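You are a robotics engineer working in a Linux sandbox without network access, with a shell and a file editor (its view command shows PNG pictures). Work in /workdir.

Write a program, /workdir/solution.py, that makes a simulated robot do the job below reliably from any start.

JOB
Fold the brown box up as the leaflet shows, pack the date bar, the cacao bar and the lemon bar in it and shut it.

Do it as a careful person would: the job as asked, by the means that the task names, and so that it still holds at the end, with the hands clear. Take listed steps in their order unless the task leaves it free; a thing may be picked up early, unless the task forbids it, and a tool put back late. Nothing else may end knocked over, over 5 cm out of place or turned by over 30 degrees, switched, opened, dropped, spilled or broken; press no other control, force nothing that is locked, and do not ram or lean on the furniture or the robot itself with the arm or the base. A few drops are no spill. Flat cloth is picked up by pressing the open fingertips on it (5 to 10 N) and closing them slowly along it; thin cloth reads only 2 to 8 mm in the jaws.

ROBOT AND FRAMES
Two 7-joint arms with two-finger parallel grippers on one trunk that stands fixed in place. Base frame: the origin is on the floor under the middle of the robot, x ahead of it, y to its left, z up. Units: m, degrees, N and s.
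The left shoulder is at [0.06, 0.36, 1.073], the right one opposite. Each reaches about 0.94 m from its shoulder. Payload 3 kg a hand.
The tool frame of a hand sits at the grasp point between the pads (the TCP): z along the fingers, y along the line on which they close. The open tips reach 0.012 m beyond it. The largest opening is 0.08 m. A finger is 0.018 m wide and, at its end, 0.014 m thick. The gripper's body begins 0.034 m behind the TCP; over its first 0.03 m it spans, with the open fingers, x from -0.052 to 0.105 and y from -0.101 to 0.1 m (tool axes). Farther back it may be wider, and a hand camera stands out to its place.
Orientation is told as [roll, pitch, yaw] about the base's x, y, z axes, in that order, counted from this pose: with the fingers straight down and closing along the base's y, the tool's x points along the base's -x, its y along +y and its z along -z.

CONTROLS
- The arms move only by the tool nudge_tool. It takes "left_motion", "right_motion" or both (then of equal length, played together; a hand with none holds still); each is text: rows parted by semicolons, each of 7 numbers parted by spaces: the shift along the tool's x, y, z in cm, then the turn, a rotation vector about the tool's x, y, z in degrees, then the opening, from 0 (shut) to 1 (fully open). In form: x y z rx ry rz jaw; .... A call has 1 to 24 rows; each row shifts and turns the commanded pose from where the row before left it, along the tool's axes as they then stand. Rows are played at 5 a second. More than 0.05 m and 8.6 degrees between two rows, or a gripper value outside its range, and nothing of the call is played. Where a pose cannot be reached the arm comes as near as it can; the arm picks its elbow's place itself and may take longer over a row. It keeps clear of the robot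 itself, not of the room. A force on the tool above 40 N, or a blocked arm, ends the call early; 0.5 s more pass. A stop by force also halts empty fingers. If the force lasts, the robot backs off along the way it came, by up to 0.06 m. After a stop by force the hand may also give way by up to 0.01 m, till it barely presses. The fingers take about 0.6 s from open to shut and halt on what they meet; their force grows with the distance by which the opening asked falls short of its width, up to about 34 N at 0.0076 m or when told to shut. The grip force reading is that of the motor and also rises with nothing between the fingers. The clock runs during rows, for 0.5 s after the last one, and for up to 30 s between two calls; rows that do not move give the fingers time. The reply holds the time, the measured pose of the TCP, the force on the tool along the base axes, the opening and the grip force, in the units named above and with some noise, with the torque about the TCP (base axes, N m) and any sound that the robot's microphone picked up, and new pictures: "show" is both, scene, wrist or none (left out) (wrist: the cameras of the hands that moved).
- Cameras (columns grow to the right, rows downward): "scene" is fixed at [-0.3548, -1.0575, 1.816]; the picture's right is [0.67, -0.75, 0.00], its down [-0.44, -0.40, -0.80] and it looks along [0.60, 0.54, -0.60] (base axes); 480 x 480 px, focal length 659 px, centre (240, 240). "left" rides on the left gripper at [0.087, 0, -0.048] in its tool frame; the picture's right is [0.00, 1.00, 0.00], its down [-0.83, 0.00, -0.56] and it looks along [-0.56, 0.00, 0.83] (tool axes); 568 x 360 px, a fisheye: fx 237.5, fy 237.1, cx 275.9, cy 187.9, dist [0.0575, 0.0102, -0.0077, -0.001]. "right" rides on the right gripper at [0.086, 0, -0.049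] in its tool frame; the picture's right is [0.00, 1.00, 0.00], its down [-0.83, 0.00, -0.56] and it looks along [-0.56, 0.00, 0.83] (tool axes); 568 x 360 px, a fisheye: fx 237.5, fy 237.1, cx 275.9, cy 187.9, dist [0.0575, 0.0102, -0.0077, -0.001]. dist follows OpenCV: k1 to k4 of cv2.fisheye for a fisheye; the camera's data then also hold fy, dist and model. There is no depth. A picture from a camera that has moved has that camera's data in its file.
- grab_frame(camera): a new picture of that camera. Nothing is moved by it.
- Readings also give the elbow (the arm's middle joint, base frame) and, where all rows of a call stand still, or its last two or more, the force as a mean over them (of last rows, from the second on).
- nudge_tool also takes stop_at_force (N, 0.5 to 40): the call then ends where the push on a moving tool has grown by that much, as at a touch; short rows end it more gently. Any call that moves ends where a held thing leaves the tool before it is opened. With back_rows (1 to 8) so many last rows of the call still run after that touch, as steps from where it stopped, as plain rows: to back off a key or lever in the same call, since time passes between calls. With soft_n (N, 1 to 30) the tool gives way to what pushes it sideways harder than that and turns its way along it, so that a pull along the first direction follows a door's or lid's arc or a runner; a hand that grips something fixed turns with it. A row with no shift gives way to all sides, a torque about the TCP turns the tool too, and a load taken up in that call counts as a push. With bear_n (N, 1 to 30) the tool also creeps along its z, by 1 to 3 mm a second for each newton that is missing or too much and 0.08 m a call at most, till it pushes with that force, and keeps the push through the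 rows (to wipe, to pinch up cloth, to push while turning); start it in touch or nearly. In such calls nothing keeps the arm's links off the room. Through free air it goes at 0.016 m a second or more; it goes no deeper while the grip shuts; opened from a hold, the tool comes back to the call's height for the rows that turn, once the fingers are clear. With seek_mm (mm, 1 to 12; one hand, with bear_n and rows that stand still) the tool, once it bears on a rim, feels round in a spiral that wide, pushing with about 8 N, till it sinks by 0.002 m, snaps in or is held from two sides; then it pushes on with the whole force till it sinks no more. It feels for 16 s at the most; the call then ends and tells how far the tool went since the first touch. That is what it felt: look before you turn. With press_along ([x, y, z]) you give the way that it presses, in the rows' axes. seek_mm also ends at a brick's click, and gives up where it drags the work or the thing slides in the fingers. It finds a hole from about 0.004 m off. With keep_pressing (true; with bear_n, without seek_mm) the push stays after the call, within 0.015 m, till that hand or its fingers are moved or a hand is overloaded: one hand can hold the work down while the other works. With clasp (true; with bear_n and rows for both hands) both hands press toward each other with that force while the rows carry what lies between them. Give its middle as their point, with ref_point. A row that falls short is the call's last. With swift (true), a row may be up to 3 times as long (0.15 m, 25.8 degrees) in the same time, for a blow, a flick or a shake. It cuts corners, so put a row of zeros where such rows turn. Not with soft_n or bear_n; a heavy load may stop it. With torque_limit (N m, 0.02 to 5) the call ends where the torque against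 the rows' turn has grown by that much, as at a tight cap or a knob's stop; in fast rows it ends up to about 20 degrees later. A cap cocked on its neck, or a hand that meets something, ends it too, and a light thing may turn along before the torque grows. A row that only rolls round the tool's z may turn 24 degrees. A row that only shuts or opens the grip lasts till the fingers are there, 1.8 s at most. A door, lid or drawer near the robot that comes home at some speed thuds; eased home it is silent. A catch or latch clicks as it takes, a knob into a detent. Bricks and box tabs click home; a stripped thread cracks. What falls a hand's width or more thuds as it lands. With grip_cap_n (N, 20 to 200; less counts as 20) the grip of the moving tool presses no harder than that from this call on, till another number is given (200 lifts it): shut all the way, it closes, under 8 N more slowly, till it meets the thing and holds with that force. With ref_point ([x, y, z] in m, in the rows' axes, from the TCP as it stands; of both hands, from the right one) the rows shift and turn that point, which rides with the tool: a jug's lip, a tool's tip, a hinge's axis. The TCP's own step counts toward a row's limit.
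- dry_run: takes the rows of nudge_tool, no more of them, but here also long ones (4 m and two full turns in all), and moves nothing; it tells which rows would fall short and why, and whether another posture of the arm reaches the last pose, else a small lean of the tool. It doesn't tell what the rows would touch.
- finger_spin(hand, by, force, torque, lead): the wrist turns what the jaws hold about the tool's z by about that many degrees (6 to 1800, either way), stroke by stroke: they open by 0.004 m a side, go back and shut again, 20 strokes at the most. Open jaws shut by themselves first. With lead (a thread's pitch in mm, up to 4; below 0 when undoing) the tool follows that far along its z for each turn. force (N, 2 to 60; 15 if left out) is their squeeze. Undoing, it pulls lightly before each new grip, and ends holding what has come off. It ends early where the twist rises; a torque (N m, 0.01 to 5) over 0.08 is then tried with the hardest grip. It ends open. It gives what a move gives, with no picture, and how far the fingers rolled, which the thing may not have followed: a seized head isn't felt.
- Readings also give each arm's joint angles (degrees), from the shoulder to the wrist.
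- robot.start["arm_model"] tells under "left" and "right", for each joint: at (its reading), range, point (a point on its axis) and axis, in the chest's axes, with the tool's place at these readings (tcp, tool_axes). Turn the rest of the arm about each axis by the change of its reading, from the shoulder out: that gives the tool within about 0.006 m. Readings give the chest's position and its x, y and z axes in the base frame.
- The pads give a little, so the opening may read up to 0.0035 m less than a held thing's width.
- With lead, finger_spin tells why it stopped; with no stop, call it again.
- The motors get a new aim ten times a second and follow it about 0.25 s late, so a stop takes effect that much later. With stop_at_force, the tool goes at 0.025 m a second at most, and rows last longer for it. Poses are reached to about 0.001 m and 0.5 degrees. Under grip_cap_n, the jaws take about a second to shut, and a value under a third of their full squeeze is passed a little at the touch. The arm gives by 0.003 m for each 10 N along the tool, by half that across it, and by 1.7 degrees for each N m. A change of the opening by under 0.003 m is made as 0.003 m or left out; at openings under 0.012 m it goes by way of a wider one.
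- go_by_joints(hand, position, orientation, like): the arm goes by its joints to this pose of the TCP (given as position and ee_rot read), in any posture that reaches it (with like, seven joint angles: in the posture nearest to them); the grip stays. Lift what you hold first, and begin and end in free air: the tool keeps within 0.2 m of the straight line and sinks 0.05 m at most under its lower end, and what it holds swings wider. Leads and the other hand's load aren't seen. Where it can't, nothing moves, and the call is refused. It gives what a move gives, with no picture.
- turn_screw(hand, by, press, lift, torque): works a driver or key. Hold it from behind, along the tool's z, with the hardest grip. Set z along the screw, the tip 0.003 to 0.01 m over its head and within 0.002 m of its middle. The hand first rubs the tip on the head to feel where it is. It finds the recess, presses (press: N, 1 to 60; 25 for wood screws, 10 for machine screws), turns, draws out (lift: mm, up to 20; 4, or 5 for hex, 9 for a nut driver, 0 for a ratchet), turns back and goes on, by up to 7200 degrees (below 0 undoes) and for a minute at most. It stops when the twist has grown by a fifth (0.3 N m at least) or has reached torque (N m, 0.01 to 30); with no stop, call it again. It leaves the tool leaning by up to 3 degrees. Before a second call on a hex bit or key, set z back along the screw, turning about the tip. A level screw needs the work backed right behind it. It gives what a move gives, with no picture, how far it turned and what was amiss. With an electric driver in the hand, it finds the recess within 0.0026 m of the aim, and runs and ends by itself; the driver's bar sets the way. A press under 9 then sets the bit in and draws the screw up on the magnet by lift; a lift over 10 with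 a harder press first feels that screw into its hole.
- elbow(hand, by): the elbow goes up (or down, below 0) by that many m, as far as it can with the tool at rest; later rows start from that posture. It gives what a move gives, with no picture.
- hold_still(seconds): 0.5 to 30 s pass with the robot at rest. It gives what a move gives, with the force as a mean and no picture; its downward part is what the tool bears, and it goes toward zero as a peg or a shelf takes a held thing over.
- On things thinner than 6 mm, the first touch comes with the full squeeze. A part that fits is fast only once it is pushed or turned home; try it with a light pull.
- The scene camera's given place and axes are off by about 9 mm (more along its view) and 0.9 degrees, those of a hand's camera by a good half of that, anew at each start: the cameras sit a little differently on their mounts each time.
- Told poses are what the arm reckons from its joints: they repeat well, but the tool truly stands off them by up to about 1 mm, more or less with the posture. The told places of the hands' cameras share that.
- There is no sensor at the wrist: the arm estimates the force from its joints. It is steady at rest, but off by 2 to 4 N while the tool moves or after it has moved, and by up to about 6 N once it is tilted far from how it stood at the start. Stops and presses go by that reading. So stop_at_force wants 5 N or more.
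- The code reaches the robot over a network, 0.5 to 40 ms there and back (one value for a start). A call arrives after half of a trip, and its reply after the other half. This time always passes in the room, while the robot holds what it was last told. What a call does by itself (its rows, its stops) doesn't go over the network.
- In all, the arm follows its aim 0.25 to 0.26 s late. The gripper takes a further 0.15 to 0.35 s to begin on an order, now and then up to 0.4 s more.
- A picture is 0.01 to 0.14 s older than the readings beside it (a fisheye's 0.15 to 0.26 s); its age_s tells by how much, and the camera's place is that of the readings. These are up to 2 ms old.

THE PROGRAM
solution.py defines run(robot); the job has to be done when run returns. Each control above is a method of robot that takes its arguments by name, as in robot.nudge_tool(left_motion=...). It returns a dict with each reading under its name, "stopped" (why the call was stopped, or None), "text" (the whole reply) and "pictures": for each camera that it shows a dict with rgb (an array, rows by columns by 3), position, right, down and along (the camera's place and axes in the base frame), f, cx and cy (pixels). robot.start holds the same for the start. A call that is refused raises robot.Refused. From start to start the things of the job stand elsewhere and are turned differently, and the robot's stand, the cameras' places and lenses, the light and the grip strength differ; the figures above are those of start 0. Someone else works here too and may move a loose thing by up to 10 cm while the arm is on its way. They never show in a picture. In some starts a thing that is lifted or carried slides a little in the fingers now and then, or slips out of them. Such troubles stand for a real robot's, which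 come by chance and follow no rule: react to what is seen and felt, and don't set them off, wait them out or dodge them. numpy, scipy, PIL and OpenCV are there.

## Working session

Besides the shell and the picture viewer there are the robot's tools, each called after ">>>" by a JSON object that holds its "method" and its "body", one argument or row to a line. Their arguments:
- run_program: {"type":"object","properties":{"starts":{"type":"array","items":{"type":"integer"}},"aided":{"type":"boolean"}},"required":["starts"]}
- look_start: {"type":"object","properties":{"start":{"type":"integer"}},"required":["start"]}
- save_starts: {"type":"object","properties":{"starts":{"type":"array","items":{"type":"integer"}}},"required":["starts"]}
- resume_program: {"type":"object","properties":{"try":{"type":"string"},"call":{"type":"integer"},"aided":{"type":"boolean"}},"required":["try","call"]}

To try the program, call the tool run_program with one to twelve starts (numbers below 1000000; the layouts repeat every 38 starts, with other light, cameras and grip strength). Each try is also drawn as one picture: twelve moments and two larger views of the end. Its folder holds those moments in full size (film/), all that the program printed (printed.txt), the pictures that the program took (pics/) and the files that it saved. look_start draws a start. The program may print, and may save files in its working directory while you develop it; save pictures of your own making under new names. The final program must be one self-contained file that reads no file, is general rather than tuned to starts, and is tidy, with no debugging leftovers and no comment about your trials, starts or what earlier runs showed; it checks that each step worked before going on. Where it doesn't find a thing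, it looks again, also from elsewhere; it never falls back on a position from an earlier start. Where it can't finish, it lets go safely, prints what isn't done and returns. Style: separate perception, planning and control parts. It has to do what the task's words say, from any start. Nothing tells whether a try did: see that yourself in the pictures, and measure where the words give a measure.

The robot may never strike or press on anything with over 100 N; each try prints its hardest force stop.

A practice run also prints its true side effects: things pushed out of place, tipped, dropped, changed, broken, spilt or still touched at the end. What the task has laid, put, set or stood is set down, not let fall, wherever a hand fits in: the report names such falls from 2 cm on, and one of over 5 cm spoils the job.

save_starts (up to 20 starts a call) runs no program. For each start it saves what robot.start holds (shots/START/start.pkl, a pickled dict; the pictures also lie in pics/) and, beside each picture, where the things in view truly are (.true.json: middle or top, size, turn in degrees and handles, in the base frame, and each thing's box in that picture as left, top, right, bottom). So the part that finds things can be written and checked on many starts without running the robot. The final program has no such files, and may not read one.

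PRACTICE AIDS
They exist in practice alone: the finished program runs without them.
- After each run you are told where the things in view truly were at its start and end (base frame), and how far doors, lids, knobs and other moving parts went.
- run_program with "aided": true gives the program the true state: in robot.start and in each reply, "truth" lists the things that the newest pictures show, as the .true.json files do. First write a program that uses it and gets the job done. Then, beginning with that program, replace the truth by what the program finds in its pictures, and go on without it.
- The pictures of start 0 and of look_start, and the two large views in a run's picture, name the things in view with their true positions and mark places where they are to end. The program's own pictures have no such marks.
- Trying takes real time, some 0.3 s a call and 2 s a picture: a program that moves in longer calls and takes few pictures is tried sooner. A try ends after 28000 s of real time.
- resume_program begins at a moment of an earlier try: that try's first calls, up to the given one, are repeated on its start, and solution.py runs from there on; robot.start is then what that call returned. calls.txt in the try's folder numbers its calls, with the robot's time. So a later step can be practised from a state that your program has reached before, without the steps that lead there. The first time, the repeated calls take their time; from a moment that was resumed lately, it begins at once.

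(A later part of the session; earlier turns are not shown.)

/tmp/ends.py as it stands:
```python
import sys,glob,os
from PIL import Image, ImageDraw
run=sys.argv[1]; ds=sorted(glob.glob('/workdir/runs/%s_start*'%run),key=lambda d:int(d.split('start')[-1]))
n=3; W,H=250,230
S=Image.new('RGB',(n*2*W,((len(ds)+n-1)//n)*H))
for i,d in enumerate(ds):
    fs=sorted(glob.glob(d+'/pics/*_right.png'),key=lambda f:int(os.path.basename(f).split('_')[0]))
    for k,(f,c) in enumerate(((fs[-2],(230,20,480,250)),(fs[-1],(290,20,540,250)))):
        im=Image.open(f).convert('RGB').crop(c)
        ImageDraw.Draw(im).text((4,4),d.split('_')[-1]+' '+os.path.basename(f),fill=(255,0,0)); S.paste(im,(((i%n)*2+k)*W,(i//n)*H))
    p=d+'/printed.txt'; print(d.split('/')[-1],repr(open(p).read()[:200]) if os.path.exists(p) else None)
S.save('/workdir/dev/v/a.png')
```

>>> {"method": "run_program", "body": {
  "starts": [176,177,178,179,180,181,182,183,184,185,186,187],
  "aided": false
}}

```text
start 176: the program ran to its end; ended at 765 s after 409 calls; force stops 0; side effects: none; picture: runs/069_start176/film.png
truly, at the start (base frame, m): brown box middle [0.671, -0.198, 0.741], turned 158.0 degrees; date bar middle [0.587, 0.185, 0.749], turned 23.0 degrees; brown box inside top [0.67, -0.199, 0.743], turned 158.0 degrees; cacao bar middle [0.79, 0.188, 0.749], turned 171.0 degrees; lemon bar middle [0.693, 0.106, 0.749], turned -22.0 degrees; pothos cutting middle [0.669, 0.285, 0.824], turned -20.0 degrees; pothos cutting middle [0.723, 0.285, 0.824], turned 20.0 degrees; brown box back wall middle [0.636, -0.284, 0.741], turned to -0.0 degrees (shut 90.0, open 0.0); brown box right back ear middle [0.541, -0.244, 0.741], turned to 0.0 degrees (shut 90.0, open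 0.0); brown box right lid wing middle [0.515, -0.333, 0.741], turned to 0.0 degrees (shut 90.0, open 0.0); glass tube middle [0.669, 0.375, 0.813], turned -90.0 degrees; brown box lid middle [0.602, -0.365, 0.741], turned to -0.0 degrees (shut 90.0, open 0.0); brown box right side middle [0.576, -0.158, 0.741], turned to 0.0 degrees (shut 90.0, open 0.0); glass tube middle [0.723, 0.375, 0.813], turned -90.0 degrees; pothos cutting middle [0.777, 0.285, 0.824], turned -5.0 degrees; brown box lid flap middle [0.571, -0.443, 0.741], turned to 0.0 degrees (shut 90.0, open 0.0)
truly, at the end (base frame, m): brown box middle [0.605, -0.144, 0.741], turned 163.0 degrees; date bar middle [0.557, -0.13, 0.752], turned -17.0 degrees; brown box inside top [0.605, -0.146, 0.743], turned 163.0 degrees; cacao bar middle [0.655, -0.163, 0.752], turned 164.0 degrees; lemon bar middle [0.606, -0.146, 0.752], turned -17.0 degrees; pothos cutting middle [0.669, 0.285, 0.824], turned -20.0 degrees; pothos cutting middle [0.723, 0.285, 0.824], turned 20.0 degrees; cutting holder middle [0.75, 0.285, 0.777], turned -90.0 degrees; pothos cutting middle [0.777, 0.285, 0.824], turned -5.0 degrees; glass tube middle [0.723, 0.375, 0.813], turned -90.0 degrees; brown box wall top middle [0.625, -0.079, 0.785], turned to 86.6 degrees (shut 90.0, open 0.0); brown box front wall middle [0.626, -0.075, 0.763], turned to 89.3 degrees (shut 90.0, open 0.0); brown box inner wall middle [0.624, -0.082, 0.764], turned to 92.4 degrees (shut 90.0, open 0.0); brown box right side middle [0.527, -0.121, 0.763], turned to 89.6 degrees (shut 90.0, open 0.0); brown box right lid wing middle [0.529, -0.127, 0.766], turned to 87.6 degrees (shut 90.0, open 0.0); glass tube middle [0.777, 0.375, 0.813], turned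 -90.0 degrees
truly, parts that move: brown box back wall turns from 90 (shut) to 0 (open) degrees: -0 at the start, -1.3 to 90.6 on the way, 87.2 at the end; brown box right back ear turns from 90 (shut) to 0 (open) degrees: 0 at the start, -2.4 to 172 on the way, 89.3 at the end; brown box right lid wing turns from 90 (shut) to 0 (open) degrees: 0 at the start, 0 to 172 on the way, 87.6 at the end; brown box lid turns from 90 (shut) to 0 (open) degrees: -0 at the start, -2.5 to 94.5 on the way, 94.5 at the end; brown box right side turns from 90 (shut) to 0 (open) degrees: 0 at the start, 0 to 135.9 on the way, 89.6 at the end; brown box lid flap turns from 90 (shut) to 0 (open) degrees: 0 at the start, 0 to 124.1 on the way, 85.1 at the end; brown box left back ear turns from 90 (shut) to 0 (open) degrees: 0 at the start, -4.5 to 172 on the way, 89.3 at the end; brown box left lid wing turns from 90 (shut) to 0 (open) degrees: 0 at the start, 0 to 172 on the way, 88.3 at the end

start 177: the program ran to its end; ended at 820 s after 444 calls; force stops 0; side effects: none; picture: runs/069_start177/film.png
truly, at the start (base frame, m): brown box middle [0.694, -0.221, 0.741], turned -176.0 degrees; date bar middle [0.715, 0.141, 0.749], turned -177.0 degrees; brown box inside top [0.695, -0.222, 0.743], turned -176.0 degrees; cacao bar middle [0.78, 0.011, 0.749], turned 103.0 degrees; lemon bar middle [0.857, 0.118, 0.749], turned 29.0 degrees; brown box right back ear middle [0.599, -0.321, 0.741], turned to 0.0 degrees (shut 90.0, open 0.0); brown box right side middle [0.592, -0.229, 0.741], turned to 0.0 degrees (shut 90.0, open 0.0); pothos cutting middle [0.669, 0.235, 0.824], turned -20.0 degrees; brown box right lid wing middle [0.616, -0.411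, 0.741], turned to 0.0 degrees (shut 90.0, open 0.0); brown box back wall middle [0.701, -0.314, 0.741], turned to -0.0 degrees (shut 90.0, open 0.0); brown box lid middle [0.708, -0.401, 0.741], turned to 0.0 degrees (shut 90.0, open 0.0); brown box right front ear middle [0.584, -0.134, 0.741], turned to -0.0 degrees (shut 90.0, open 0.0); pothos cutting middle [0.723, 0.235, 0.824], turned 20.0 degrees; glass tube middle [0.669, 0.325, 0.813], turned -90.0 degrees; brown box front wall middle [0.687, -0.128, 0.741], turned to -0.0 degrees (shut 90.0, open 0.0); brown box left back ear middle [0.804, -0.305, 0.741], turned to 0.0 degrees (shut 90.0, open 0.0)
truly, at the end (base frame, m): brown box middle [0.606, -0.144, 0.741], turned 163.0 degrees; date bar middle [0.558, -0.129, 0.752], turned 160.0 degrees; brown box inside top [0.605, -0.145, 0.743], turned 163.0 degrees; cacao bar middle [0.658, -0.161, 0.752], turned -20.0 degrees; lemon bar middle [0.608, -0.142, 0.752], turned -17.0 degrees; pothos cutting middle [0.669, 0.235, 0.824], turned -20.0 degrees; pothos cutting middle [0.723, 0.235, 0.824], turned 20.0 degrees; glass tube middle [0.723, 0.325, 0.813], turned -90.0 degrees; cutting holder middle [0.75, 0.235, 0.777], turned -90.0 degrees; pothos cutting middle [0.777, 0.235, 0.824], turned -5.0 degrees; brown box wall top middle [0.626, -0.078, 0.785], turned to 86.8 degrees (shut 90.0, open 0.0); brown box front wall middle [0.627, -0.075, 0.763], turned to 89.3 degrees (shut 90.0, open 0.0); brown box inner wall middle [0.625, -0.082, 0.764], turned to 92.2 degrees (shut 90.0, open 0.0); glass tube middle [0.777, 0.325, 0.813], turned -90.0 degrees; brown box lid flap middle [0.623, -0.086, 0.767], turned to 86.5 degrees (shut 90.0, open 0.0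); tube holder middle [0.75, 0.325, 0.755], turned -90.0 degrees
truly, parts that move: brown box right back ear turns from 90 (shut) to 0 (open) degrees: 0 at the start, -1.7 to 172 on the way, 90.8 at the end; brown box right side turns from 90 (shut) to 0 (open) degrees: 0 at the start, 0 to 135.3 on the way, 89.6 at the end; brown box right lid wing turns from 90 (shut) to 0 (open) degrees: 0 at the start, 0 to 172 on the way, 88.5 at the end; brown box back wall turns from 90 (shut) to 0 (open) degrees: -0 at the start, -1.1 to 90.7 on the way, 87.3 at the end; brown box lid turns from 90 (shut) to 0 (open) degrees: 0 at the start, -1.9 to 93 on the way, 93 at the end; brown box right front ear turns from 90 (shut) to 0 (open) degrees: -0 at the start, -1.6 to 172 on the way, 89.5 at the end; brown box front wall turns from 90 (shut) to 0 (open) degrees: -0 at the start, -0.1 to 92.8 on the way, 89.3 at the end; brown box left back ear turns from 90 (shut) to 0 (open) degrees: 0 at the start, -4.5 to 172 on the way, 90.8 at the end

start 178: the program ran to its end; ended at 746 s after 399 calls; force stops 0; side effects: none; picture: runs/069_start178/film.png
truly, at the start (base frame, m): brown box middle [0.698, -0.225, 0.741], turned -176.0 degrees; date bar middle [0.605, 0.133, 0.749], turned 147.0 degrees; brown box inside top [0.698, -0.227, 0.743], turned -176.0 degrees; cacao bar middle [0.747, 0.153, 0.749], turned 119.0 degrees; lemon bar middle [0.68, 0.022, 0.749], turned 116.0 degrees; pothos cutting middle [0.669, 0.235, 0.824], turned -20.0 degrees; pothos cutting middle [0.723, 0.235, 0.824], turned 20.0 degrees; glass tube middle [0.669, 0.325, 0.813], turned -90.0 degrees; pothos cutting middle [0.777, 0.235, 0.824], turned -5.0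 degrees; cutting holder middle [0.75, 0.235, 0.777], turned -90.0 degrees; glass tube middle [0.723, 0.325, 0.813], turned -90.0 degrees; brown box right side middle [0.595, -0.232, 0.741], turned to 0.0 degrees (shut 90.0, open 0.0); brown box right back ear middle [0.601, -0.324, 0.741], turned to 0.0 degrees (shut 90.0, open 0.0); brown box right front ear middle [0.588, -0.137, 0.741], turned to -0.0 degrees (shut 90.0, open 0.0); pothos cutting middle [0.831, 0.235, 0.824], turned 10.0 degrees; glass tube middle [0.777, 0.325, 0.813], turned -90.0 degrees
truly, at the end (base frame, m): brown box middle [0.607, -0.145, 0.741], turned 164.0 degrees; date bar middle [0.559, -0.126, 0.752], turned -16.0 degrees; brown box inside top [0.607, -0.147, 0.743], turned 164.0 degrees; cacao bar middle [0.663, -0.161, 0.752], turned 165.0 degrees; lemon bar middle [0.61, -0.146, 0.752], turned 164.0 degrees; pothos cutting middle [0.669, 0.235, 0.824], turned -20.0 degrees; pothos cutting middle [0.723, 0.235, 0.824], turned 20.0 degrees; glass tube middle [0.669, 0.325, 0.813], turned -90.0 degrees; glass tube middle [0.723, 0.325, 0.813], turned -90.0 degrees; cutting holder middle [0.75, 0.235, 0.777], turned -90.0 degrees; pothos cutting middle [0.777, 0.235, 0.824], turned -5.0 degrees; brown box wall top middle [0.627, -0.079, 0.785], turned to 87.7 degrees (shut 90.0, open 0.0); brown box front wall middle [0.628, -0.076, 0.763], turned to 89.3 degrees (shut 90.0, open 0.0); glass tube middle [0.777, 0.325, 0.813], turned -90.0 degrees; brown box inner wall middle [0.626, -0.083, 0.764], turned to 91.4 degrees (shut 90.0, open 0.0); tube holder middle [0.75, 0.325, 0.755], turned -90.0 degrees
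truly, parts that move: brown box right side turns from 90 (shut) to 0 (open) degrees: 0 at the start, 0 to 135.3 on the way, 89.7 at the end; brown box right back ear turns from 90 (shut) to 0 (open) degrees: 0 at the start, -1.7 to 172 on the way, 89.5 at the end; brown box right front ear turns from 90 (shut) to 0 (open) degrees: -0 at the start, -1.7 to 172 on the way, 89.5 at the end; brown box back wall turns from 90 (shut) to 0 (open) degrees: -0 at the start, -0.9 to 90.7 on the way, 87.3 at the end; brown box front wall turns from 90 (shut) to 0 (open) degrees: -0 at the start, -0.1 to 92 on the way, 89.3 at the end; brown box left side turns from 90 (shut) to 0 (open) degrees: 0 at the start, 0 to 137.4 on the way, 89.6 at the end; brown box wall top turns from 90 (shut) to 0 (open) degrees: -0 at the start, -0 to 97.3 on the way, 87.7 at the end; brown box left back ear turns from 90 (shut) to 0 (open) degrees: 0 at the start, -4.8 to 172 on the way, 89.3 at the end

start 179: the program ran to its end; ended at 806 s after 468 calls; force stops 0; side effects: bar date broken; picture: runs/069_start179/film.png
truly, at the start (base frame, m): brown box middle [0.698, -0.285, 0.741], turned 18.0 degrees; date bar middle [0.611, 0.204, 0.749], turned -64.0 degrees; brown box inside top [0.697, -0.283, 0.743], turned 18.0 degrees; cacao bar middle [0.803, 0.082, 0.749], turned 20.0 degrees; lemon bar middle [0.675, 0.11, 0.749], turned 110.0 degrees; pothos cutting middle [0.669, 0.285, 0.824], turned -20.0 degrees; pothos cutting middle [0.723, 0.285, 0.824], turned 20.0 degrees; pothos cutting middle [0.777, 0.285, 0.824], turned -5.0 degrees; brown box left back ear middle [0.571, -0.229, 0.741], turned to 0.0 degrees (shut 90.0, open 0.0); brown box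 left lid wing middle [0.551, -0.14, 0.741], turned to 0.0 degrees (shut 90.0, open 0.0); pothos cutting middle [0.831, 0.285, 0.824], turned 10.0 degrees; cutting holder middle [0.75, 0.285, 0.777], turned -90.0 degrees; brown box left side middle [0.6, -0.317, 0.741], turned to 0.0 degrees (shut 90.0, open 0.0); brown box back wall middle [0.668, -0.196, 0.741], turned to -0.0 degrees (shut 90.0, open 0.0); glass tube middle [0.669, 0.375, 0.813], turned -90.0 degrees; brown box lid flap middle [0.614, -0.034, 0.741], turned to 0.0 degrees (shut 90.0, open 0.0)
truly, at the end (base frame, m): brown box middle [0.605, -0.147, 0.741], turned 164.0 degrees; date bar middle [0.611, 0.19, 0.749], turned -63.0 degrees; brown box inside top [0.604, -0.149, 0.743], turned 164.0 degrees; cacao bar middle [0.803, 0.082, 0.749], turned 20.0 degrees; lemon bar middle [0.675, 0.11, 0.749], turned 110.0 degrees; brown box lid flap middle [0.54, -0.366, 0.84], turned to 61.1 degrees (shut 90.0, open 0.0); pothos cutting middle [0.669, 0.285, 0.824], turned -20.0 degrees; pothos cutting middle [0.723, 0.285, 0.824], turned 20.0 degrees; brown box lid middle [0.557, -0.309, 0.792], turned to -0.4 degrees (shut 90.0, open 0.0); brown box left lid wing middle [0.633, -0.326, 0.808], turned to 88.5 degrees (shut 90.0, open 0.0); glass tube middle [0.669, 0.375, 0.813], turned -90.0 degrees; brown box right lid wing middle [0.484, -0.282, 0.808], turned to 88.4 degrees (shut 90.0, open 0.0); pothos cutting middle [0.777, 0.285, 0.824], turned -5.0 degrees; brown box right front ear middle [0.572, -0.066, 0.763], turned to 89.5 degrees (shut 90.0, open 0.0); cutting holder middle [0.75, 0.285, 0.777], turned -90.0 degrees; glass tube middle [0.723, 0.375, 0.813], turned -90.0 degrees
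truly, parts that move: brown box left back ear turns from 90 (shut) to 0 (open) degrees: 0 at the start, -1.9 to 172 on the way, 92 at the end; brown box left lid wing turns from 90 (shut) to 0 (open) degrees: 0 at the start, 0 to 172 on the way, 88.5 at the end; brown box left side turns from 90 (shut) to 0 (open) degrees: 0 at the start, 0 to 135.4 on the way, 88.9 at the end; brown box back wall turns from 90 (shut) to 0 (open) degrees: -0 at the start, -1.4 to 82.8 on the way, 27.9 at the end; brown box lid flap turns from 90 (shut) to 0 (open) degrees: 0 at the start, 0 to 122.9 on the way, 61.1 at the end; brown box lid turns from 90 (shut) to 0 (open) degrees: 0 at the start, -0.6 to 13 on the way, -0.4 at the end; brown box right back ear turns from 90 (shut) to 0 (open) degrees: 0 at the start, -4.5 to 172.1 on the way, 92 at the end; brown box right lid wing turns from 90 (shut) to 0 (open) degrees: 0 at the start, 0 to 172 on the way, 88.4 at the end
Stopped: the date bar does not go in. Not done: packing the bars; shutting the lid.

start 180: the program ran to its end; ended at 777 s after 415 calls; force stops 0; side effects: none; picture: runs/069_start180/film.png
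truly, at the start (base frame, m): brown box middle [0.675, -0.139, 0.741], turned 172.0 degrees; date bar middle [0.665, 0.169, 0.749], turned 80.0 degrees; brown box inside top [0.674, -0.141, 0.743], turned 172.0 degrees; cacao bar middle [0.762, 0.066, 0.749], turned 70.0 degrees; lemon bar middle [0.769, 0.19, 0.749], turned 7.0 degrees; pothos cutting middle [0.669, 0.285, 0.824], turned -20.0 degrees; pothos cutting middle [0.723, 0.285, 0.824], turned 20.0 degrees; glass tube middle [0.669, 0.375, 0.813], turned -90.0 degrees; pothos cutting middle [0.777, 0.285, 0.824], turned -5.0 degrees; glass tube middle [0.723, 0.375, 0.813], turned -90.0 degrees; brown box right back ear middle [0.56, -0.217, 0.741], turned to 0.0 degrees (shut 90.0, open 0.0); brown box right side middle [0.572, -0.125, 0.741], turned to 0.0 degrees (shut 90.0, open 0.0); cutting holder middle [0.75, 0.285, 0.777], turned -90.0 degrees; pothos cutting middle [0.831, 0.285, 0.824], turned 10.0 degrees; glass tube middle [0.777, 0.375, 0.813], turned -90.0 degrees; brown box right lid wing middle [0.557, -0.309, 0.741], turned to 0.0 degrees (shut 90.0, open 0.0)
truly, at the end (base frame, m): brown box middle [0.606, -0.145, 0.741], turned 163.0 degrees; date bar middle [0.559, -0.126, 0.752], turned -19.0 degrees; brown box inside top [0.606, -0.146, 0.743], turned 163.0 degrees; cacao bar middle [0.655, -0.165, 0.752], turned -29.0 degrees; lemon bar middle [0.608, -0.142, 0.752], turned -18.0 degrees; pothos cutting middle [0.669, 0.285, 0.824], turned -20.0 degrees; pothos cutting middle [0.723, 0.285, 0.824], turned 20.0 degrees; cutting holder middle [0.75, 0.285, 0.777], turned -90.0 degrees; pothos cutting middle [0.777, 0.285, 0.824], turned -5.0 degrees; glass tube middle [0.723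, 0.375, 0.813], turned -90.0 degrees; brown box wall top middle [0.626, -0.079, 0.785], turned to 88.0 degrees (shut 90.0, open 0.0); brown box front wall middle [0.627, -0.076, 0.763], turned to 89.3 degrees (shut 90.0, open 0.0); brown box right lid wing middle [0.531, -0.125, 0.779], turned to 89.0 degrees (shut 90.0, open 0.0); brown box right side middle [0.528, -0.121, 0.763], turned to 89.7 degrees (shut 90.0, open 0.0); glass tube middle [0.777, 0.375, 0.813], turned -90.0 degrees; pothos cutting middle [0.831, 0.285, 0.824], turned 10.0 degrees
truly, parts that move: brown box right back ear turns from 90 (shut) to 0 (open) degrees: 0 at the start, -2.7 to 172.1 on the way, 89.3 at the end; brown box right side turns from 90 (shut) to 0 (open) degrees: 0 at the start, 0 to 136 on the way, 89.7 at the end; brown box right lid wing turns from 90 (shut) to 0 (open) degrees: 0 at the start, 0 to 172 on the way, 89 at the end; brown box right front ear turns from 90 (shut) to 0 (open) degrees: -0 at the start, -2.7 to 172 on the way, 89.5 at the end; brown box inner wall turns from 90 (shut) to 0 (open) degrees: 0 at the start, 0 to 108.2 on the way, 91 at the end; brown box back wall turns from 90 (shut) to 0 (open) degrees: -0 at the start, -1.1 to 90.7 on the way, 86.2 at the end; brown box left side turns from 90 (shut) to 0 (open) degrees: 0 at the start, 0 to 136.9 on the way, 89 at the end; brown box front wall turns from 90 (shut) to 0 (open) degrees: -0 at the start, -0 to 92.5 on the way, 89.3 at the end

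start 181: the program ran to its end; ended at 751 s after 398 calls; force stops 0; side effects: none; picture: runs/069_start181/film.png
truly, at the start (base frame, m): brown box middle [0.671, -0.227, 0.741], turned -177.0 degrees; date bar middle [0.635, 0.196, 0.749], turned -116.0 degrees; brown box inside top [0.672, -0.228, 0.743], turned -177.0 degrees; cacao bar middle [0.736, 0.06, 0.749], turned 152.0 degrees; lemon bar middle [0.592, 0.098, 0.749], turned 50.0 degrees; pothos cutting middle [0.669, 0.285, 0.824], turned -20.0 degrees; pothos cutting middle [0.723, 0.285, 0.824], turned 20.0 degrees; glass tube middle [0.669, 0.375, 0.813], turned -90.0 degrees; pothos cutting middle [0.777, 0.285, 0.824], turned -5.0 degrees; glass tube middle [0.723, 0.375, 0.813], turned -90.0 degrees; cutting holder middle [0.75, 0.285, 0.777], turned -90.0 degrees; glass tube middle [0.777, 0.375, 0.813], turned -90.0 degrees; pothos cutting middle [0.831, 0.285, 0.824], turned 10.0 degrees; tube holder middle [0.75, 0.375, 0.755], turned -90.0 degrees; glass tube middle [0.831, 0.375, 0.813], turned -90.0 degrees; brown box right back ear middle [0.573, -0.324, 0.741], turned to 0.0 degrees (shut 90.0, open 0.0)
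truly, at the end (base frame, m): brown box middle [0.605, -0.143, 0.741], turned 163.0 degrees; date bar middle [0.553, -0.126, 0.752], turned 158.0 degrees; brown box inside top [0.605, -0.145, 0.743], turned 163.0 degrees; cacao bar middle [0.655, -0.159, 0.752], turned 162.0 degrees; lemon bar middle [0.605, -0.142, 0.752], turned -18.0 degrees; pothos cutting middle [0.669, 0.285, 0.824], turned -20.0 degrees; pothos cutting middle [0.723, 0.285, 0.824], turned 20.0 degrees; glass tube middle [0.669, 0.375, 0.813], turned -90.0 degrees; cutting holder middle [0.75, 0.285, 0.777], turned -90.0 degrees; pothos cutting middle [0.777, 0.285, 0.824], turned -5.0 degrees; glass tube middle [0.723, 0.375, 0.813], turned -90.0 degrees; brown box wall top middle [0.626, -0.078, 0.785], turned to 89.2 degrees (shut 90.0, open 0.0); brown box front wall middle [0.627, -0.074, 0.763], turned to 89.3 degrees (shut 90.0, open 0.0); brown box inner wall middle [0.625, -0.081, 0.763], turned to 89.9 degrees (shut 90.0, open 0.0); brown box lid flap middle [0.623, -0.086, 0.764], turned to 85.4 degrees (shut 90.0, open 0.0); brown box right side middle [0.527, -0.119, 0.763], turned to 89.8 degrees (shut 90.0, open 0.0)
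truly, parts that move: brown box right back ear turns from 90 (shut) to 0 (open) degrees: 0 at the start, -1.8 to 172 on the way, 90.4 at the end; brown box right side turns from 90 (shut) to 0 (open) degrees: 0 at the start, 0 to 135.4 on the way, 89.8 at the end; brown box right lid wing turns from 90 (shut) to 0 (open) degrees: 0 at the start, 0 to 172 on the way, 88.6 at the end; brown box right front ear turns from 90 (shut) to 0 (open) degrees: -0 at the start, -1.8 to 172 on the way, 89.5 at the end; brown box back wall turns from 90 (shut) to 0 (open) degrees: -0 at the start, -0.9 to 90.6 on the way, 87.3 at the end; brown box left side turns from 90 (shut) to 0 (open) degrees: 0 at the start, 0 to 136.8 on the way, 89.6 at the end; brown box front wall turns from 90 (shut) to 0 (open) degrees: -0 at the start, -0 to 93 on the way, 89.3 at the end; brown box left back ear turns from 90 (shut) to 0 (open) degrees: 0 at the start, -4.3 to 172 on the way, 90.4 at the end

start 182: the program ran to its end; ended at 789 s after 420 calls; force stops 0; side effects: none; picture: runs/069_start182/film.png
truly, at the start (base frame, m): brown box middle [0.71, -0.083, 0.741], turned -180.0 degrees; date bar middle [0.725, 0.188, 0.749], turned 54.0 degrees; brown box inside top [0.71, -0.085, 0.743], turned -180.0 degrees; cacao bar middle [0.863, 0.028, 0.749], turned 5.0 degrees; lemon bar middle [0.806, 0.106, 0.749], turned 180.0 degrees; pothos cutting middle [0.669, 0.285, 0.824], turned -20.0 degrees; pothos cutting middle [0.723, 0.285, 0.824], turned 20.0 degrees; glass tube middle [0.669, 0.375, 0.813], turned -90.0 degrees; pothos cutting middle [0.777, 0.285, 0.824], turned -5.0 degrees; glass tube middle [0.723, 0.375, 0.813], turned -90.0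 degrees; cutting holder middle [0.75, 0.285, 0.777], turned -90.0 degrees; glass tube middle [0.777, 0.375, 0.813], turned -90.0 degrees; pothos cutting middle [0.831, 0.285, 0.824], turned 10.0 degrees; tube holder middle [0.75, 0.375, 0.755], turned -90.0 degrees; glass tube middle [0.831, 0.375, 0.813], turned -90.0 degrees; brown box inner wall middle [0.71, 0.059, 0.741], turned to 0.0 degrees (shut 90.0, open 0.0)
truly, at the end (base frame, m): brown box middle [0.605, -0.144, 0.741], turned 163.0 degrees; date bar middle [0.556, -0.13, 0.752], turned -17.0 degrees; brown box inside top [0.605, -0.146, 0.743], turned 163.0 degrees; cacao bar middle [0.606, -0.146, 0.752], turned -17.0 degrees; lemon bar middle [0.658, -0.159, 0.752], turned 164.0 degrees; pothos cutting middle [0.669, 0.285, 0.824], turned -20.0 degrees; pothos cutting middle [0.723, 0.285, 0.824], turned 20.0 degrees; glass tube middle [0.669, 0.375, 0.813], turned -90.0 degrees; cutting holder middle [0.75, 0.285, 0.777], turned -90.0 degrees; pothos cutting middle [0.777, 0.285, 0.824], turned -5.0 degrees; glass tube middle [0.723, 0.375, 0.813], turned -90.0 degrees; brown box wall top middle [0.625, -0.078, 0.785], turned to 87.6 degrees (shut 90.0, open 0.0); brown box front wall middle [0.626, -0.075, 0.763], turned to 89.3 degrees (shut 90.0, open 0.0); brown box inner wall middle [0.624, -0.082, 0.764], turned to 91.5 degrees (shut 90.0, open 0.0); brown box lid flap middle [0.623, -0.086, 0.763], turned to 84.8 degrees (shut 90.0, open 0.0); brown box right side middle [0.527, -0.12, 0.763], turned to 89.6 degrees (shut 90.0, open 0.0)
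truly, parts that move: brown box inner wall turns from 90 (shut) to 0 (open) degrees: 0 at the start, 0 to 99.5 on the way, 91.5 at the end; brown box right front ear turns from 90 (shut) to 0 (open) degrees: -0 at the start, -1 to 172 on the way, 89.5 at the end; brown box wall top turns from 90 (shut) to 0 (open) degrees: -0 at the start, -0 to 98.3 on the way, 87.6 at the end; brown box front wall turns from 90 (shut) to 0 (open) degrees: -0 at the start, -0 to 92.7 on the way, 89.3 at the end; brown box right back ear turns from 90 (shut) to 0 (open) degrees: 0 at the start, -1 to 172 on the way, 89.4 at the end; brown box right side turns from 90 (shut) to 0 (open) degrees: 0 at the start, 0 to 134.7 on the way, 89.6 at the end; brown box back wall turns from 90 (shut) to 0 (open) degrees: -0 at the start, -1.3 to 90.7 on the way, 87.2 at the end; brown box left side turns from 90 (shut) to 0 (open) degrees: 0 at the start, 0 to 137.6 on the way, 89.6 at the end

start 183: the program ran to its end; ended at 770 s after 405 calls; force stops 0; side effects: none; picture: runs/069_start183/film.png
truly, at the start (base frame, m): brown box middle [0.677, -0.19, 0.741], turned 162.0 degrees; date bar middle [0.619, 0.025, 0.749], turned -17.0 degrees; brown box inside top [0.677, -0.191, 0.743], turned 162.0 degrees; cacao bar middle [0.805, 0.088, 0.749], turned 78.0 degrees; lemon bar middle [0.806, -0.006, 0.749], turned -41.0 degrees; pothos cutting middle [0.669, 0.185, 0.824], turned -20.0 degrees; glass tube middle [0.669, 0.275, 0.813], turned -90.0 degrees; pothos cutting middle [0.723, 0.185, 0.824], turned 20.0 degrees; glass tube middle [0.723, 0.275, 0.813], turned -90.0 degrees; pothos cutting middle [0.777, 0.185, 0.824], turned -5.0 degrees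; glass tube middle [0.777, 0.275, 0.813], turned -90.0 degrees; cutting holder middle [0.75, 0.185, 0.777], turned -90.0 degrees; tube holder middle [0.75, 0.275, 0.755], turned -90.0 degrees; pothos cutting middle [0.831, 0.185, 0.824], turned 10.0 degrees; glass tube middle [0.831, 0.275, 0.813], turned -90.0 degrees; brown box right back ear middle [0.551, -0.246, 0.741], turned to 0.0 degrees (shut 90.0, open 0.0)
truly, at the end (base frame, m): brown box middle [0.605, -0.145, 0.741], turned 163.0 degrees; date bar middle [0.558, -0.128, 0.752], turned -17.0 degrees; brown box inside top [0.605, -0.146, 0.743], turned 163.0 degrees; cacao bar middle [0.656, -0.161, 0.752], turned -17.0 degrees; lemon bar middle [0.607, -0.144, 0.752], turned -17.0 degrees; pothos cutting middle [0.669, 0.185, 0.824], turned -20.0 degrees; glass tube middle [0.669, 0.275, 0.813], turned -90.0 degrees; pothos cutting middle [0.723, 0.185, 0.824], turned 20.0 degrees; glass tube middle [0.723, 0.275, 0.813], turned -90.0 degrees; cutting holder middle [0.75, 0.185, 0.777], turned -90.0 degrees; pothos cutting middle [0.777, 0.185, 0.824], turned -5.0 degrees; glass tube middle [0.777, 0.275, 0.813], turned -90.0 degrees; tube holder middle [0.75, 0.275, 0.755], turned -90.0 degrees; brown box wall top middle [0.626, -0.079, 0.785], turned to 87.8 degrees (shut 90.0, open 0.0); brown box front wall middle [0.627, -0.076, 0.763], turned to 89.3 degrees (shut 90.0, open 0.0); brown box inner wall middle [0.625, -0.083, 0.764], turned to 91.3 degrees (shut 90.0, open 0.0)
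truly, parts that move: brown box right back ear turns from 90 (shut) to 0 (open) degrees: 0 at the start, -3.4 to 172 on the way, 89.4 at the end; brown box right lid wing turns from 90 (shut) to 0 (open) degrees: 0 at the start, 0 to 172 on the way, 88.5 at the end; brown box back wall turns from 90 (shut) to 0 (open) degrees: -0 at the start, -0.9 to 90.7 on the way, 87.4 at the end; brown box right side turns from 90 (shut) to 0 (open) degrees: 0 at the start, 0 to 136.6 on the way, 89.7 at the end; brown box left side turns from 90 (shut) to 0 (open) degrees: 0 at the start, 0 to 137.2 on the way, 89.6 at the end; brown box front wall turns from 90 (shut) to 0 (open) degrees: -0 at the start, -0 to 92.5 on the way, 89.3 at the end; brown box left back ear turns from 90 (shut) to 0 (open) degrees: 0 at the start, -4.5 to 172 on the way, 89.9 at the end; brown box wall top turns from 90 (shut) to 0 (open) degrees: -0 at the start, -0 to 97.9 on the way, 87.8 at the end

start 184: the program ran to its end; ended at 925 s after 484 calls; force stops 1, the hardest at 40 N; side effects: none; picture: runs/069_start184/film.png
truly, at the start (base frame, m): brown box middle [0.697, -0.259, 0.741], turned -19.0 degrees; date bar middle [0.61, 0.131, 0.749], turned 32.0 degrees; brown box inside top [0.698, -0.258, 0.743], turned -19.0 degrees; cacao bar middle [0.865, 0.111, 0.749], turned 104.0 degrees; lemon bar middle [0.722, 0.112, 0.749], turned -8.0 degrees; pothos cutting middle [0.669, 0.235, 0.824], turned -20.0 degrees; glass tube middle [0.669, 0.325, 0.813], turned -90.0 degrees; pothos cutting middle [0.723, 0.235, 0.824], turned 20.0 degrees; glass tube middle [0.723, 0.325, 0.813], turned -90.0 degrees; brown box left front ear middle [0.569, -0.316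, 0.741], turned to -0.0 degrees (shut 90.0, open 0.0); pothos cutting middle [0.777, 0.235, 0.824], turned -5.0 degrees; brown box wall top middle [0.659, -0.371, 0.741], turned to -0.0 degrees (shut 90.0, open 0.0); brown box front wall middle [0.667, -0.347, 0.741], turned to -0.0 degrees (shut 90.0, open 0.0); brown box inner wall middle [0.651, -0.394, 0.741], turned to 0.0 degrees (shut 90.0, open 0.0); brown box left side middle [0.6, -0.226, 0.741], turned to 0.0 degrees (shut 90.0, open 0.0); cutting holder middle [0.75, 0.235, 0.777], turned -90.0 degrees
truly, at the end (base frame, m): brown box middle [0.638, -0.167, 0.741], turned 164.0 degrees; date bar middle [0.61, 0.131, 0.749], turned 32.0 degrees; brown box inside top [0.638, -0.169, 0.743], turned 164.0 degrees; cacao bar middle [0.865, 0.111, 0.749], turned 104.0 degrees; lemon bar middle [0.722, 0.112, 0.749], turned -8.0 degrees; pothos cutting middle [0.669, 0.235, 0.824], turned -20.0 degrees; pothos cutting middle [0.723, 0.235, 0.824], turned 20.0 degrees; brown box lid flap middle [0.567, -0.422, 0.742], turned to 0.5 degrees (shut 90.0, open 0.0); glass tube middle [0.669, 0.325, 0.813], turned -90.0 degrees; glass tube middle [0.723, 0.325, 0.813], turned -90.0 degrees; pothos cutting middle [0.777, 0.235, 0.824], turned -5.0 degrees; brown box lid middle [0.59, -0.342, 0.741], turned to -0.0 degrees (shut 90.0, open 0.0); cutting holder middle [0.75, 0.235, 0.777], turned -90.0 degrees; brown box right lid wing middle [0.499, -0.319, 0.742], turned to 0.1 degrees (shut 90.0, open 0.0); brown box left lid wing middle [0.679, -0.369, 0.742], turned to 0.2 degrees (shut 90.0, open 0.0); brown box right front ear middle [0.595, -0.085, 0.771], turned to 91.9 degrees (shut 90.0, open 0.0)
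truly, parts that move: brown box left front ear turns from 90 (shut) to 0 (open) degrees: -0 at the start, -3.3 to 172 on the way, 91.5 at the end; brown box wall top turns from 90 (shut) to 0 (open) degrees: -0 at the start, -0 to 96.7 on the way, 55 at the end; brown box front wall turns from 90 (shut) to 0 (open) degrees: -0 at the start, -0 to 92.3 on the way, 13.5 at the end; brown box inner wall turns from 90 (shut) to 0 (open) degrees: 0 at the start, 0 to 108.6 on the way, 61.7 at the end; brown box left side turns from 90 (shut) to 0 (open) degrees: 0 at the start, 0 to 136.3 on the way, 68.2 at the end; brown box left back ear turns from 90 (shut) to 0 (open) degrees: 0 at the start, -3.3 to 172 on the way, 90.7 at the end; brown box back wall turns from 90 (shut) to 0 (open) degrees: -0 at the start, -1.9 to 0.6 on the way, 0 at the end; brown box left lid wing turns from 90 (shut) to 0 (open) degrees: 0 at the start, 0 to 0.3 on the way, 0.2 at the end
Stopped: the card does not stay folded. Not done: rolling the front wall over the ears; folding the lid's flap and wings; raising the back wall; packing the bars; shutting the lid.

start 185: the program ran to its end; ended at 764 s after 398 calls; force stops 0; side effects: none; picture: runs/069_start185/film.png
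truly, at the start (base frame, m): brown box middle [0.702, -0.223, 0.741], turned 175.0 degrees; date bar middle [0.893, 0.084, 0.749], turned -59.0 degrees; brown box inside top [0.701, -0.224, 0.743], turned 175.0 degrees; cacao bar middle [0.681, 0.068, 0.749], turned -83.0 degrees; lemon bar middle [0.698, -0.02, 0.749], turned -68.0 degrees; brown box right back ear middle [0.591, -0.306, 0.741], turned to 0.0 degrees (shut 90.0, open 0.0); brown box right side middle [0.599, -0.214, 0.741], turned to 0.0 degrees (shut 90.0, open 0.0); pothos cutting middle [0.669, 0.185, 0.824], turned -20.0 degrees; glass tube middle [0.669, 0.275, 0.813], turned -90.0 degrees; brown box right lid wing middle [0.593, -0.398, 0.741], turned to 0.0 degrees (shut 90.0, open 0.0); brown box right front ear middle [0.607, -0.119, 0.741], turned to -0.0 degrees (shut 90.0, open 0.0); pothos cutting middle [0.723, 0.185, 0.824], turned 20.0 degrees; glass tube middle [0.723, 0.275, 0.813], turned -90.0 degrees; brown box back wall middle [0.694, -0.315, 0.741], turned to -0.0 degrees (shut 90.0, open 0.0); pothos cutting middle [0.777, 0.185, 0.824], turned -5.0 degrees; brown box lid middle [0.687, -0.403, 0.741], turned to 0.0 degrees (shut 90.0, open 0.0)
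truly, at the end (base frame, m): brown box middle [0.607, -0.167, 0.741], turned 163.0 degrees; date bar middle [0.608, -0.165, 0.752], turned -17.0 degrees; brown box inside top [0.607, -0.169, 0.743], turned 163.0 degrees; cacao bar middle [0.558, -0.152, 0.752], turned 164.0 degrees; lemon bar middle [0.658, -0.183, 0.752], turned -16.0 degrees; pothos cutting middle [0.669, 0.185, 0.824], turned -20.0 degrees; glass tube middle [0.669, 0.275, 0.813], turned -90.0 degrees; pothos cutting middle [0.723, 0.185, 0.824], turned 20.0 degrees; glass tube middle [0.723, 0.275, 0.813], turned -90.0 degrees; cutting holder middle [0.75, 0.185, 0.777], turned -90.0 degrees; pothos cutting middle [0.777, 0.185, 0.824], turned -5.0 degrees; glass tube middle [0.777, 0.275, 0.813], turned -90.0 degrees; tube holder middle [0.75, 0.275, 0.755], turned -90.0 degrees; brown box wall top middle [0.627, -0.102, 0.785], turned to 88.3 degrees (shut 90.0, open 0.0); pothos cutting middle [0.831, 0.185, 0.824], turned 10.0 degrees; brown box front wall middle [0.628, -0.099, 0.763], turned to 89.3 degrees (shut 90.0, open 0.0)
truly, parts that move: brown box right back ear turns from 90 (shut) to 0 (open) degrees: 0 at the start, -2.1 to 172 on the way, 89.6 at the end; brown box right side turns from 90 (shut) to 0 (open) degrees: 0 at the start, 0 to 135.9 on the way, 89.7 at the end; brown box right lid wing turns from 90 (shut) to 0 (open) degrees: 0 at the start, 0 to 172 on the way, 87.7 at the end; brown box right front ear turns from 90 (shut) to 0 (open) degrees: -0 at the start, -2.1 to 172 on the way, 89.5 at the end; brown box back wall turns from 90 (shut) to 0 (open) degrees: -0 at the start, -1.3 to 90.6 on the way, 87.6 at the end; brown box lid turns from 90 (shut) to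 0 (open) degrees: 0 at the start, -1.5 to 95.2 on the way, 95.2 at the end; brown box front wall turns from 90 (shut) to 0 (open) degrees: -0 at the start, -0 to 92 on the way, 89.3 at the end; brown box left side turns from 90 (shut) to 0 (open) degrees: 0 at the start, 0 to 136 on the way, 89.6 at the end

start 186: the program ran to its end; ended at 759 s after 401 calls; force stops 0; side effects: none; picture: runs/069_start186/film.png
truly, at the start (base frame, m): brown box middle [0.72, -0.237, 0.741], turned -175.0 degrees; date bar middle [0.608, -0.034, 0.749], turned 72.0 degrees; brown box inside top [0.72, -0.238, 0.743], turned -175.0 degrees; cacao bar middle [0.778, 0.115, 0.749], turned -82.0 degrees; lemon bar middle [0.763, -0.042, 0.749], turned 83.0 degrees; pothos cutting middle [0.669, 0.185, 0.824], turned -20.0 degrees; pothos cutting middle [0.723, 0.185, 0.824], turned 20.0 degrees; brown box right side middle [0.617, -0.245, 0.741], turned to 0.0 degrees (shut 90.0, open 0.0); glass tube middle [0.669, 0.275, 0.813], turned -90.0 degrees; brown box right front ear middle [0.609, -0.15, 0.741], turned to -0.0 degrees (shut 90.0, open 0.0); brown box right back ear middle [0.625, -0.338, 0.741], turned to 0.0 degrees (shut 90.0, open 0.0); pothos cutting middle [0.777, 0.185, 0.824], turned -5.0 degrees; glass tube middle [0.723, 0.275, 0.813], turned -90.0 degrees; cutting holder middle [0.75, 0.185, 0.777], turned -90.0 degrees; brown box front wall middle [0.712, -0.144, 0.741], turned to -0.0 degrees (shut 90.0, open 0.0); brown box right lid wing middle [0.643, -0.428, 0.741], turned to 0.0 degrees (shut 90.0, open 0.0)
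truly, at the end (base frame, m): brown box middle [0.606, -0.18, 0.741], turned 163.0 degrees; date bar middle [0.556, -0.162, 0.752], turned -17.0 degrees; brown box inside top [0.606, -0.182, 0.743], turned 163.0 degrees; cacao bar middle [0.656, -0.193, 0.752], turned 163.0 degrees; lemon bar middle [0.607, -0.177, 0.752], turned -17.0 degrees; pothos cutting middle [0.669, 0.185, 0.824], turned -20.0 degrees; glass tube middle [0.669, 0.275, 0.813], turned -90.0 degrees; pothos cutting middle [0.723, 0.185, 0.824], turned 20.0 degrees; glass tube middle [0.723, 0.275, 0.813], turned -90.0 degrees; cutting holder middle [0.75, 0.185, 0.777], turned -90.0 degrees; pothos cutting middle [0.777, 0.185, 0.824], turned -5.0 degrees; glass tube middle [0.777, 0.275, 0.813], turned -90.0 degrees; tube holder middle [0.75, 0.275, 0.755], turned -90.0 degrees; brown box right front ear middle [0.574, -0.099, 0.763], turned to 89.5 degrees (shut 90.0, open 0.0); pothos cutting middle [0.831, 0.185, 0.824], turned 10.0 degrees; brown box back wall middle [0.585, -0.25, 0.763], turned to 87.4 degrees (shut 90.0, open 0.0)
truly, parts that move: brown box right side turns from 90 (shut) to 0 (open) degrees: 0 at the start, 0 to 134.7 on the way, 89.9 at the end; brown box right front ear turns from 90 (shut) to 0 (open) degrees: -0 at the start, -1.2 to 172 on the way, 89.5 at the end; brown box right back ear turns from 90 (shut) to 0 (open) degrees: 0 at the start, -1.2 to 172 on the way, 89.4 at the end; brown box front wall turns from 90 (shut) to 0 (open) degrees: -0 at the start, -0 to 93.3 on the way, 89.3 at the end; brown box right lid wing turns from 90 (shut) to 0 (open) degrees: 0 at the start, 0 to 172 on the way, 88.2 at the end; brown box back wall turns from 90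 (shut) to 0 (open) degrees: -0 at the start, -1.2 to 90.7 on the way, 87.4 at the end; brown box wall top turns from 90 (shut) to 0 (open) degrees: -0 at the start, -0 to 97.3 on the way, 87 at the end; brown box left side turns from 90 (shut) to 0 (open) degrees: 0 at the start, 0 to 137.2 on the way, 89.6 at the end

start 187: the program ran to its end; ended at 844 s after 447 calls; force stops 0; side effects: none; picture: runs/069_start187/film.png
truly, at the start (base frame, m): brown box middle [0.691, -0.288, 0.741], turned 160.0 degrees; date bar middle [0.612, -0.012, 0.749], turned 148.0 degrees; brown box inside top [0.69, -0.289, 0.743], turned 160.0 degrees; cacao bar middle [0.763, 0.019, 0.749], turned 116.0 degrees; lemon bar middle [0.871, 0.051, 0.749], turned -175.0 degrees; pothos cutting middle [0.669, 0.185, 0.824], turned -20.0 degrees; pothos cutting middle [0.723, 0.185, 0.824], turned 20.0 degrees; glass tube middle [0.669, 0.275, 0.813], turned -90.0 degrees; glass tube middle [0.723, 0.275, 0.813], turned -90.0 degrees; brown box right side middle [0.593, -0.253, 0.741], turned to 0.0 degrees (shut 90.0, open 0.0); pothos cutting middle [0.777, 0.185, 0.824], turned -5.0 degrees; brown box right back ear middle [0.563, -0.34, 0.741], turned to 0.0 degrees (shut 90.0, open 0.0); cutting holder middle [0.75, 0.185, 0.777], turned -90.0 degrees; brown box right front ear middle [0.626, -0.163, 0.741], turned to -0.0 degrees (shut 90.0, open 0.0); glass tube middle [0.777, 0.275, 0.813], turned -90.0 degrees; brown box right lid wing middle [0.541, -0.43, 0.741], turned to 0.0 degrees (shut 90.0, open 0.0)
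truly, at the end (base frame, m): brown box middle [0.605, -0.177, 0.741], turned 163.0 degrees; date bar middle [0.556, -0.161, 0.752], turned 163.0 degrees; brown box inside top [0.604, -0.179, 0.743], turned 163.0 degrees; lemon bar middle [0.606, -0.178, 0.752], turned 163.0 degrees; pothos cutting middle [0.669, 0.185, 0.824], turned -20.0 degrees; glass tube middle [0.669, 0.275, 0.813], turned -90.0 degrees; pothos cutting middle [0.723, 0.185, 0.824], turned 20.0 degrees; glass tube middle [0.723, 0.275, 0.813], turned -90.0 degrees; cutting holder middle [0.75, 0.185, 0.777], turned -90.0 degrees; pothos cutting middle [0.777, 0.185, 0.824], turned -5.0 degrees; glass tube middle [0.777, 0.275, 0.813], turned -90.0 degrees; tube holder middle [0.75, 0.275, 0.755], turned -90.0 degrees; pothos cutting middle [0.831, 0.185, 0.824], turned 10.0 degrees; brown box back wall middle [0.584, -0.247, 0.763], turned to 87.4 degrees (shut 90.0, open 0.0); brown box wall top middle [0.625, -0.112, 0.785], turned to 85.5 degrees (shut 90.0, open 0.0); brown box front wall middle [0.626, -0.109, 0.763], turned to 89.3 degrees (shut 90.0, open 0.0)
truly, parts that move: brown box right side turns from 90 (shut) to 0 (open) degrees: 0 at the start, 0 to 136.1 on the way, 89.8 at the end; brown box right back ear turns from 90 (shut) to 0 (open) degrees: 0 at the start, -3 to 172.1 on the way, 91.3 at the end; brown box right front ear turns from 90 (shut) to 0 (open) degrees: -0 at the start, -3 to 172 on the way, 89.5 at the end; brown box right lid wing turns from 90 (shut) to 0 (open) degrees: 0 at the start, 0 to 172 on the way, 88.3 at the end; brown box back wall turns from 90 (shut) to 0 (open) degrees: -0 at the start, -1.1 to 90.7 on the way, 87.4 at the end; brown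 box front wall turns from 90 (shut) to 0 (open) degrees: -0 at the start, -0 to 92.4 on the way, 89.3 at the end; brown box left side turns from 90 (shut) to 0 (open) degrees: 0 at the start, 0 to 137.1 on the way, 89.6 at the end; brown box wall top turns from 90 (shut) to 0 (open) degrees: -0 at the start, -0 to 98.2 on the way, 85.5 at the end
```

```bash
cd /workdir; python3 /tmp/ends.py 069 | grep -v "''"; for s in 177 179 180 184 187; do echo -n "$s: joints: "; grep go_by runs/069_start$s/calls.txt | awk '{printf "%s(%s) ",$1,$2}'; echo -n " | pics: "; ls runs/069_start$s/pics/*.png | xargs -n1 basename | sort -n | sed -E 's/^0*//; s/_left.png/L/; s/_right.png/R/; s/_scene.png/S/' | tr '\n' ' '; echo; done
```

```text
069_start179 'Stopped: the date bar does not go in. Not done: packing the bars; shutting the lid.\n'
069_start184 "Stopped: the card does not stay folded. Not done: rolling the front wall over the ears; folding the lid's flap and wings; raising the back wall; packing the bars; shutting the lid.\n"
177: joints: 103(184.7) 388(728.7) 389(731.3)  | pics: L R S 6R 9R 13R 19L 23L 26L 30L 33L 46R 64R 75R 92R 110R 133R 143R 160R 177R 194R 203R 238R 246R 262R 277R 292R 300R 316R 321L 324L 327L 337L 364R 377L 405R 417L 444R 449L 471R 494R 
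179: joints: 187(364.5) 304(582.1) 305(584.1) 334(626.9) 335(628.0) 364(667.3) 365(668.4) 394(708.0) 395(709.0) 424(749.5) 425(750.5) 454(789.2) 455(790.3) 467(803.9) 468(805.8)  | pics: L R S 6R 9R 13R 19L 22L 26L 29L 33L 46R 65R 76R 93R 112R 130R 148R 165R 182R 191R 230R 239R 254R 269R 284R 293R 308R 314L 317L 320L 329L 357R 362L 388R 393L 419R 424L 450R 455L 481R 486L 512R 
180: joints: 111(192.2)  | pics: L R S 6R 9R 13R 19L 22L 26L 29L 33L 46R 56R 74R 85R 102R 120R 143R 160R 178R 195R 204R 239R 247R 263R 278R 293R 301R 316R 322L 325L 328L 338L 366R 371L 400R 412L 421L 442R 465R 
184: joints: 118(216.8) 213(412.8) 214(415.1) 267(523.9) 268(526.5) 280(540.8) 281(543.1) 343(663.5) 344(666.5) 412(793.7) 413(796.0) 475(915.6) 476(918.0) 483(924.7) 484(925.4)  | pics: L R S 6R 9R 13R 19L 22L 26L 29L 33L 46R 65R 76R 93R 112R 130R 153R 170R 187R 196R 246R 265R 318R 337R 385R 404R 407R 410R 458R 476R 523R 
187: joints: 103(182.8) 346(655.3) 347(657.9)  | pics: L R S 6R 9R 13R 19L 22L 26L 29L 33L 46R 64R 75R 92R 111R 134R 143R 160R 178R 195R 204R 238R 247R 262R 277R 292R 301R 316R 321L 324L 327L 331L 358R 363L 373L 400R 405L 432R 444L 453L 474R 497R 
```

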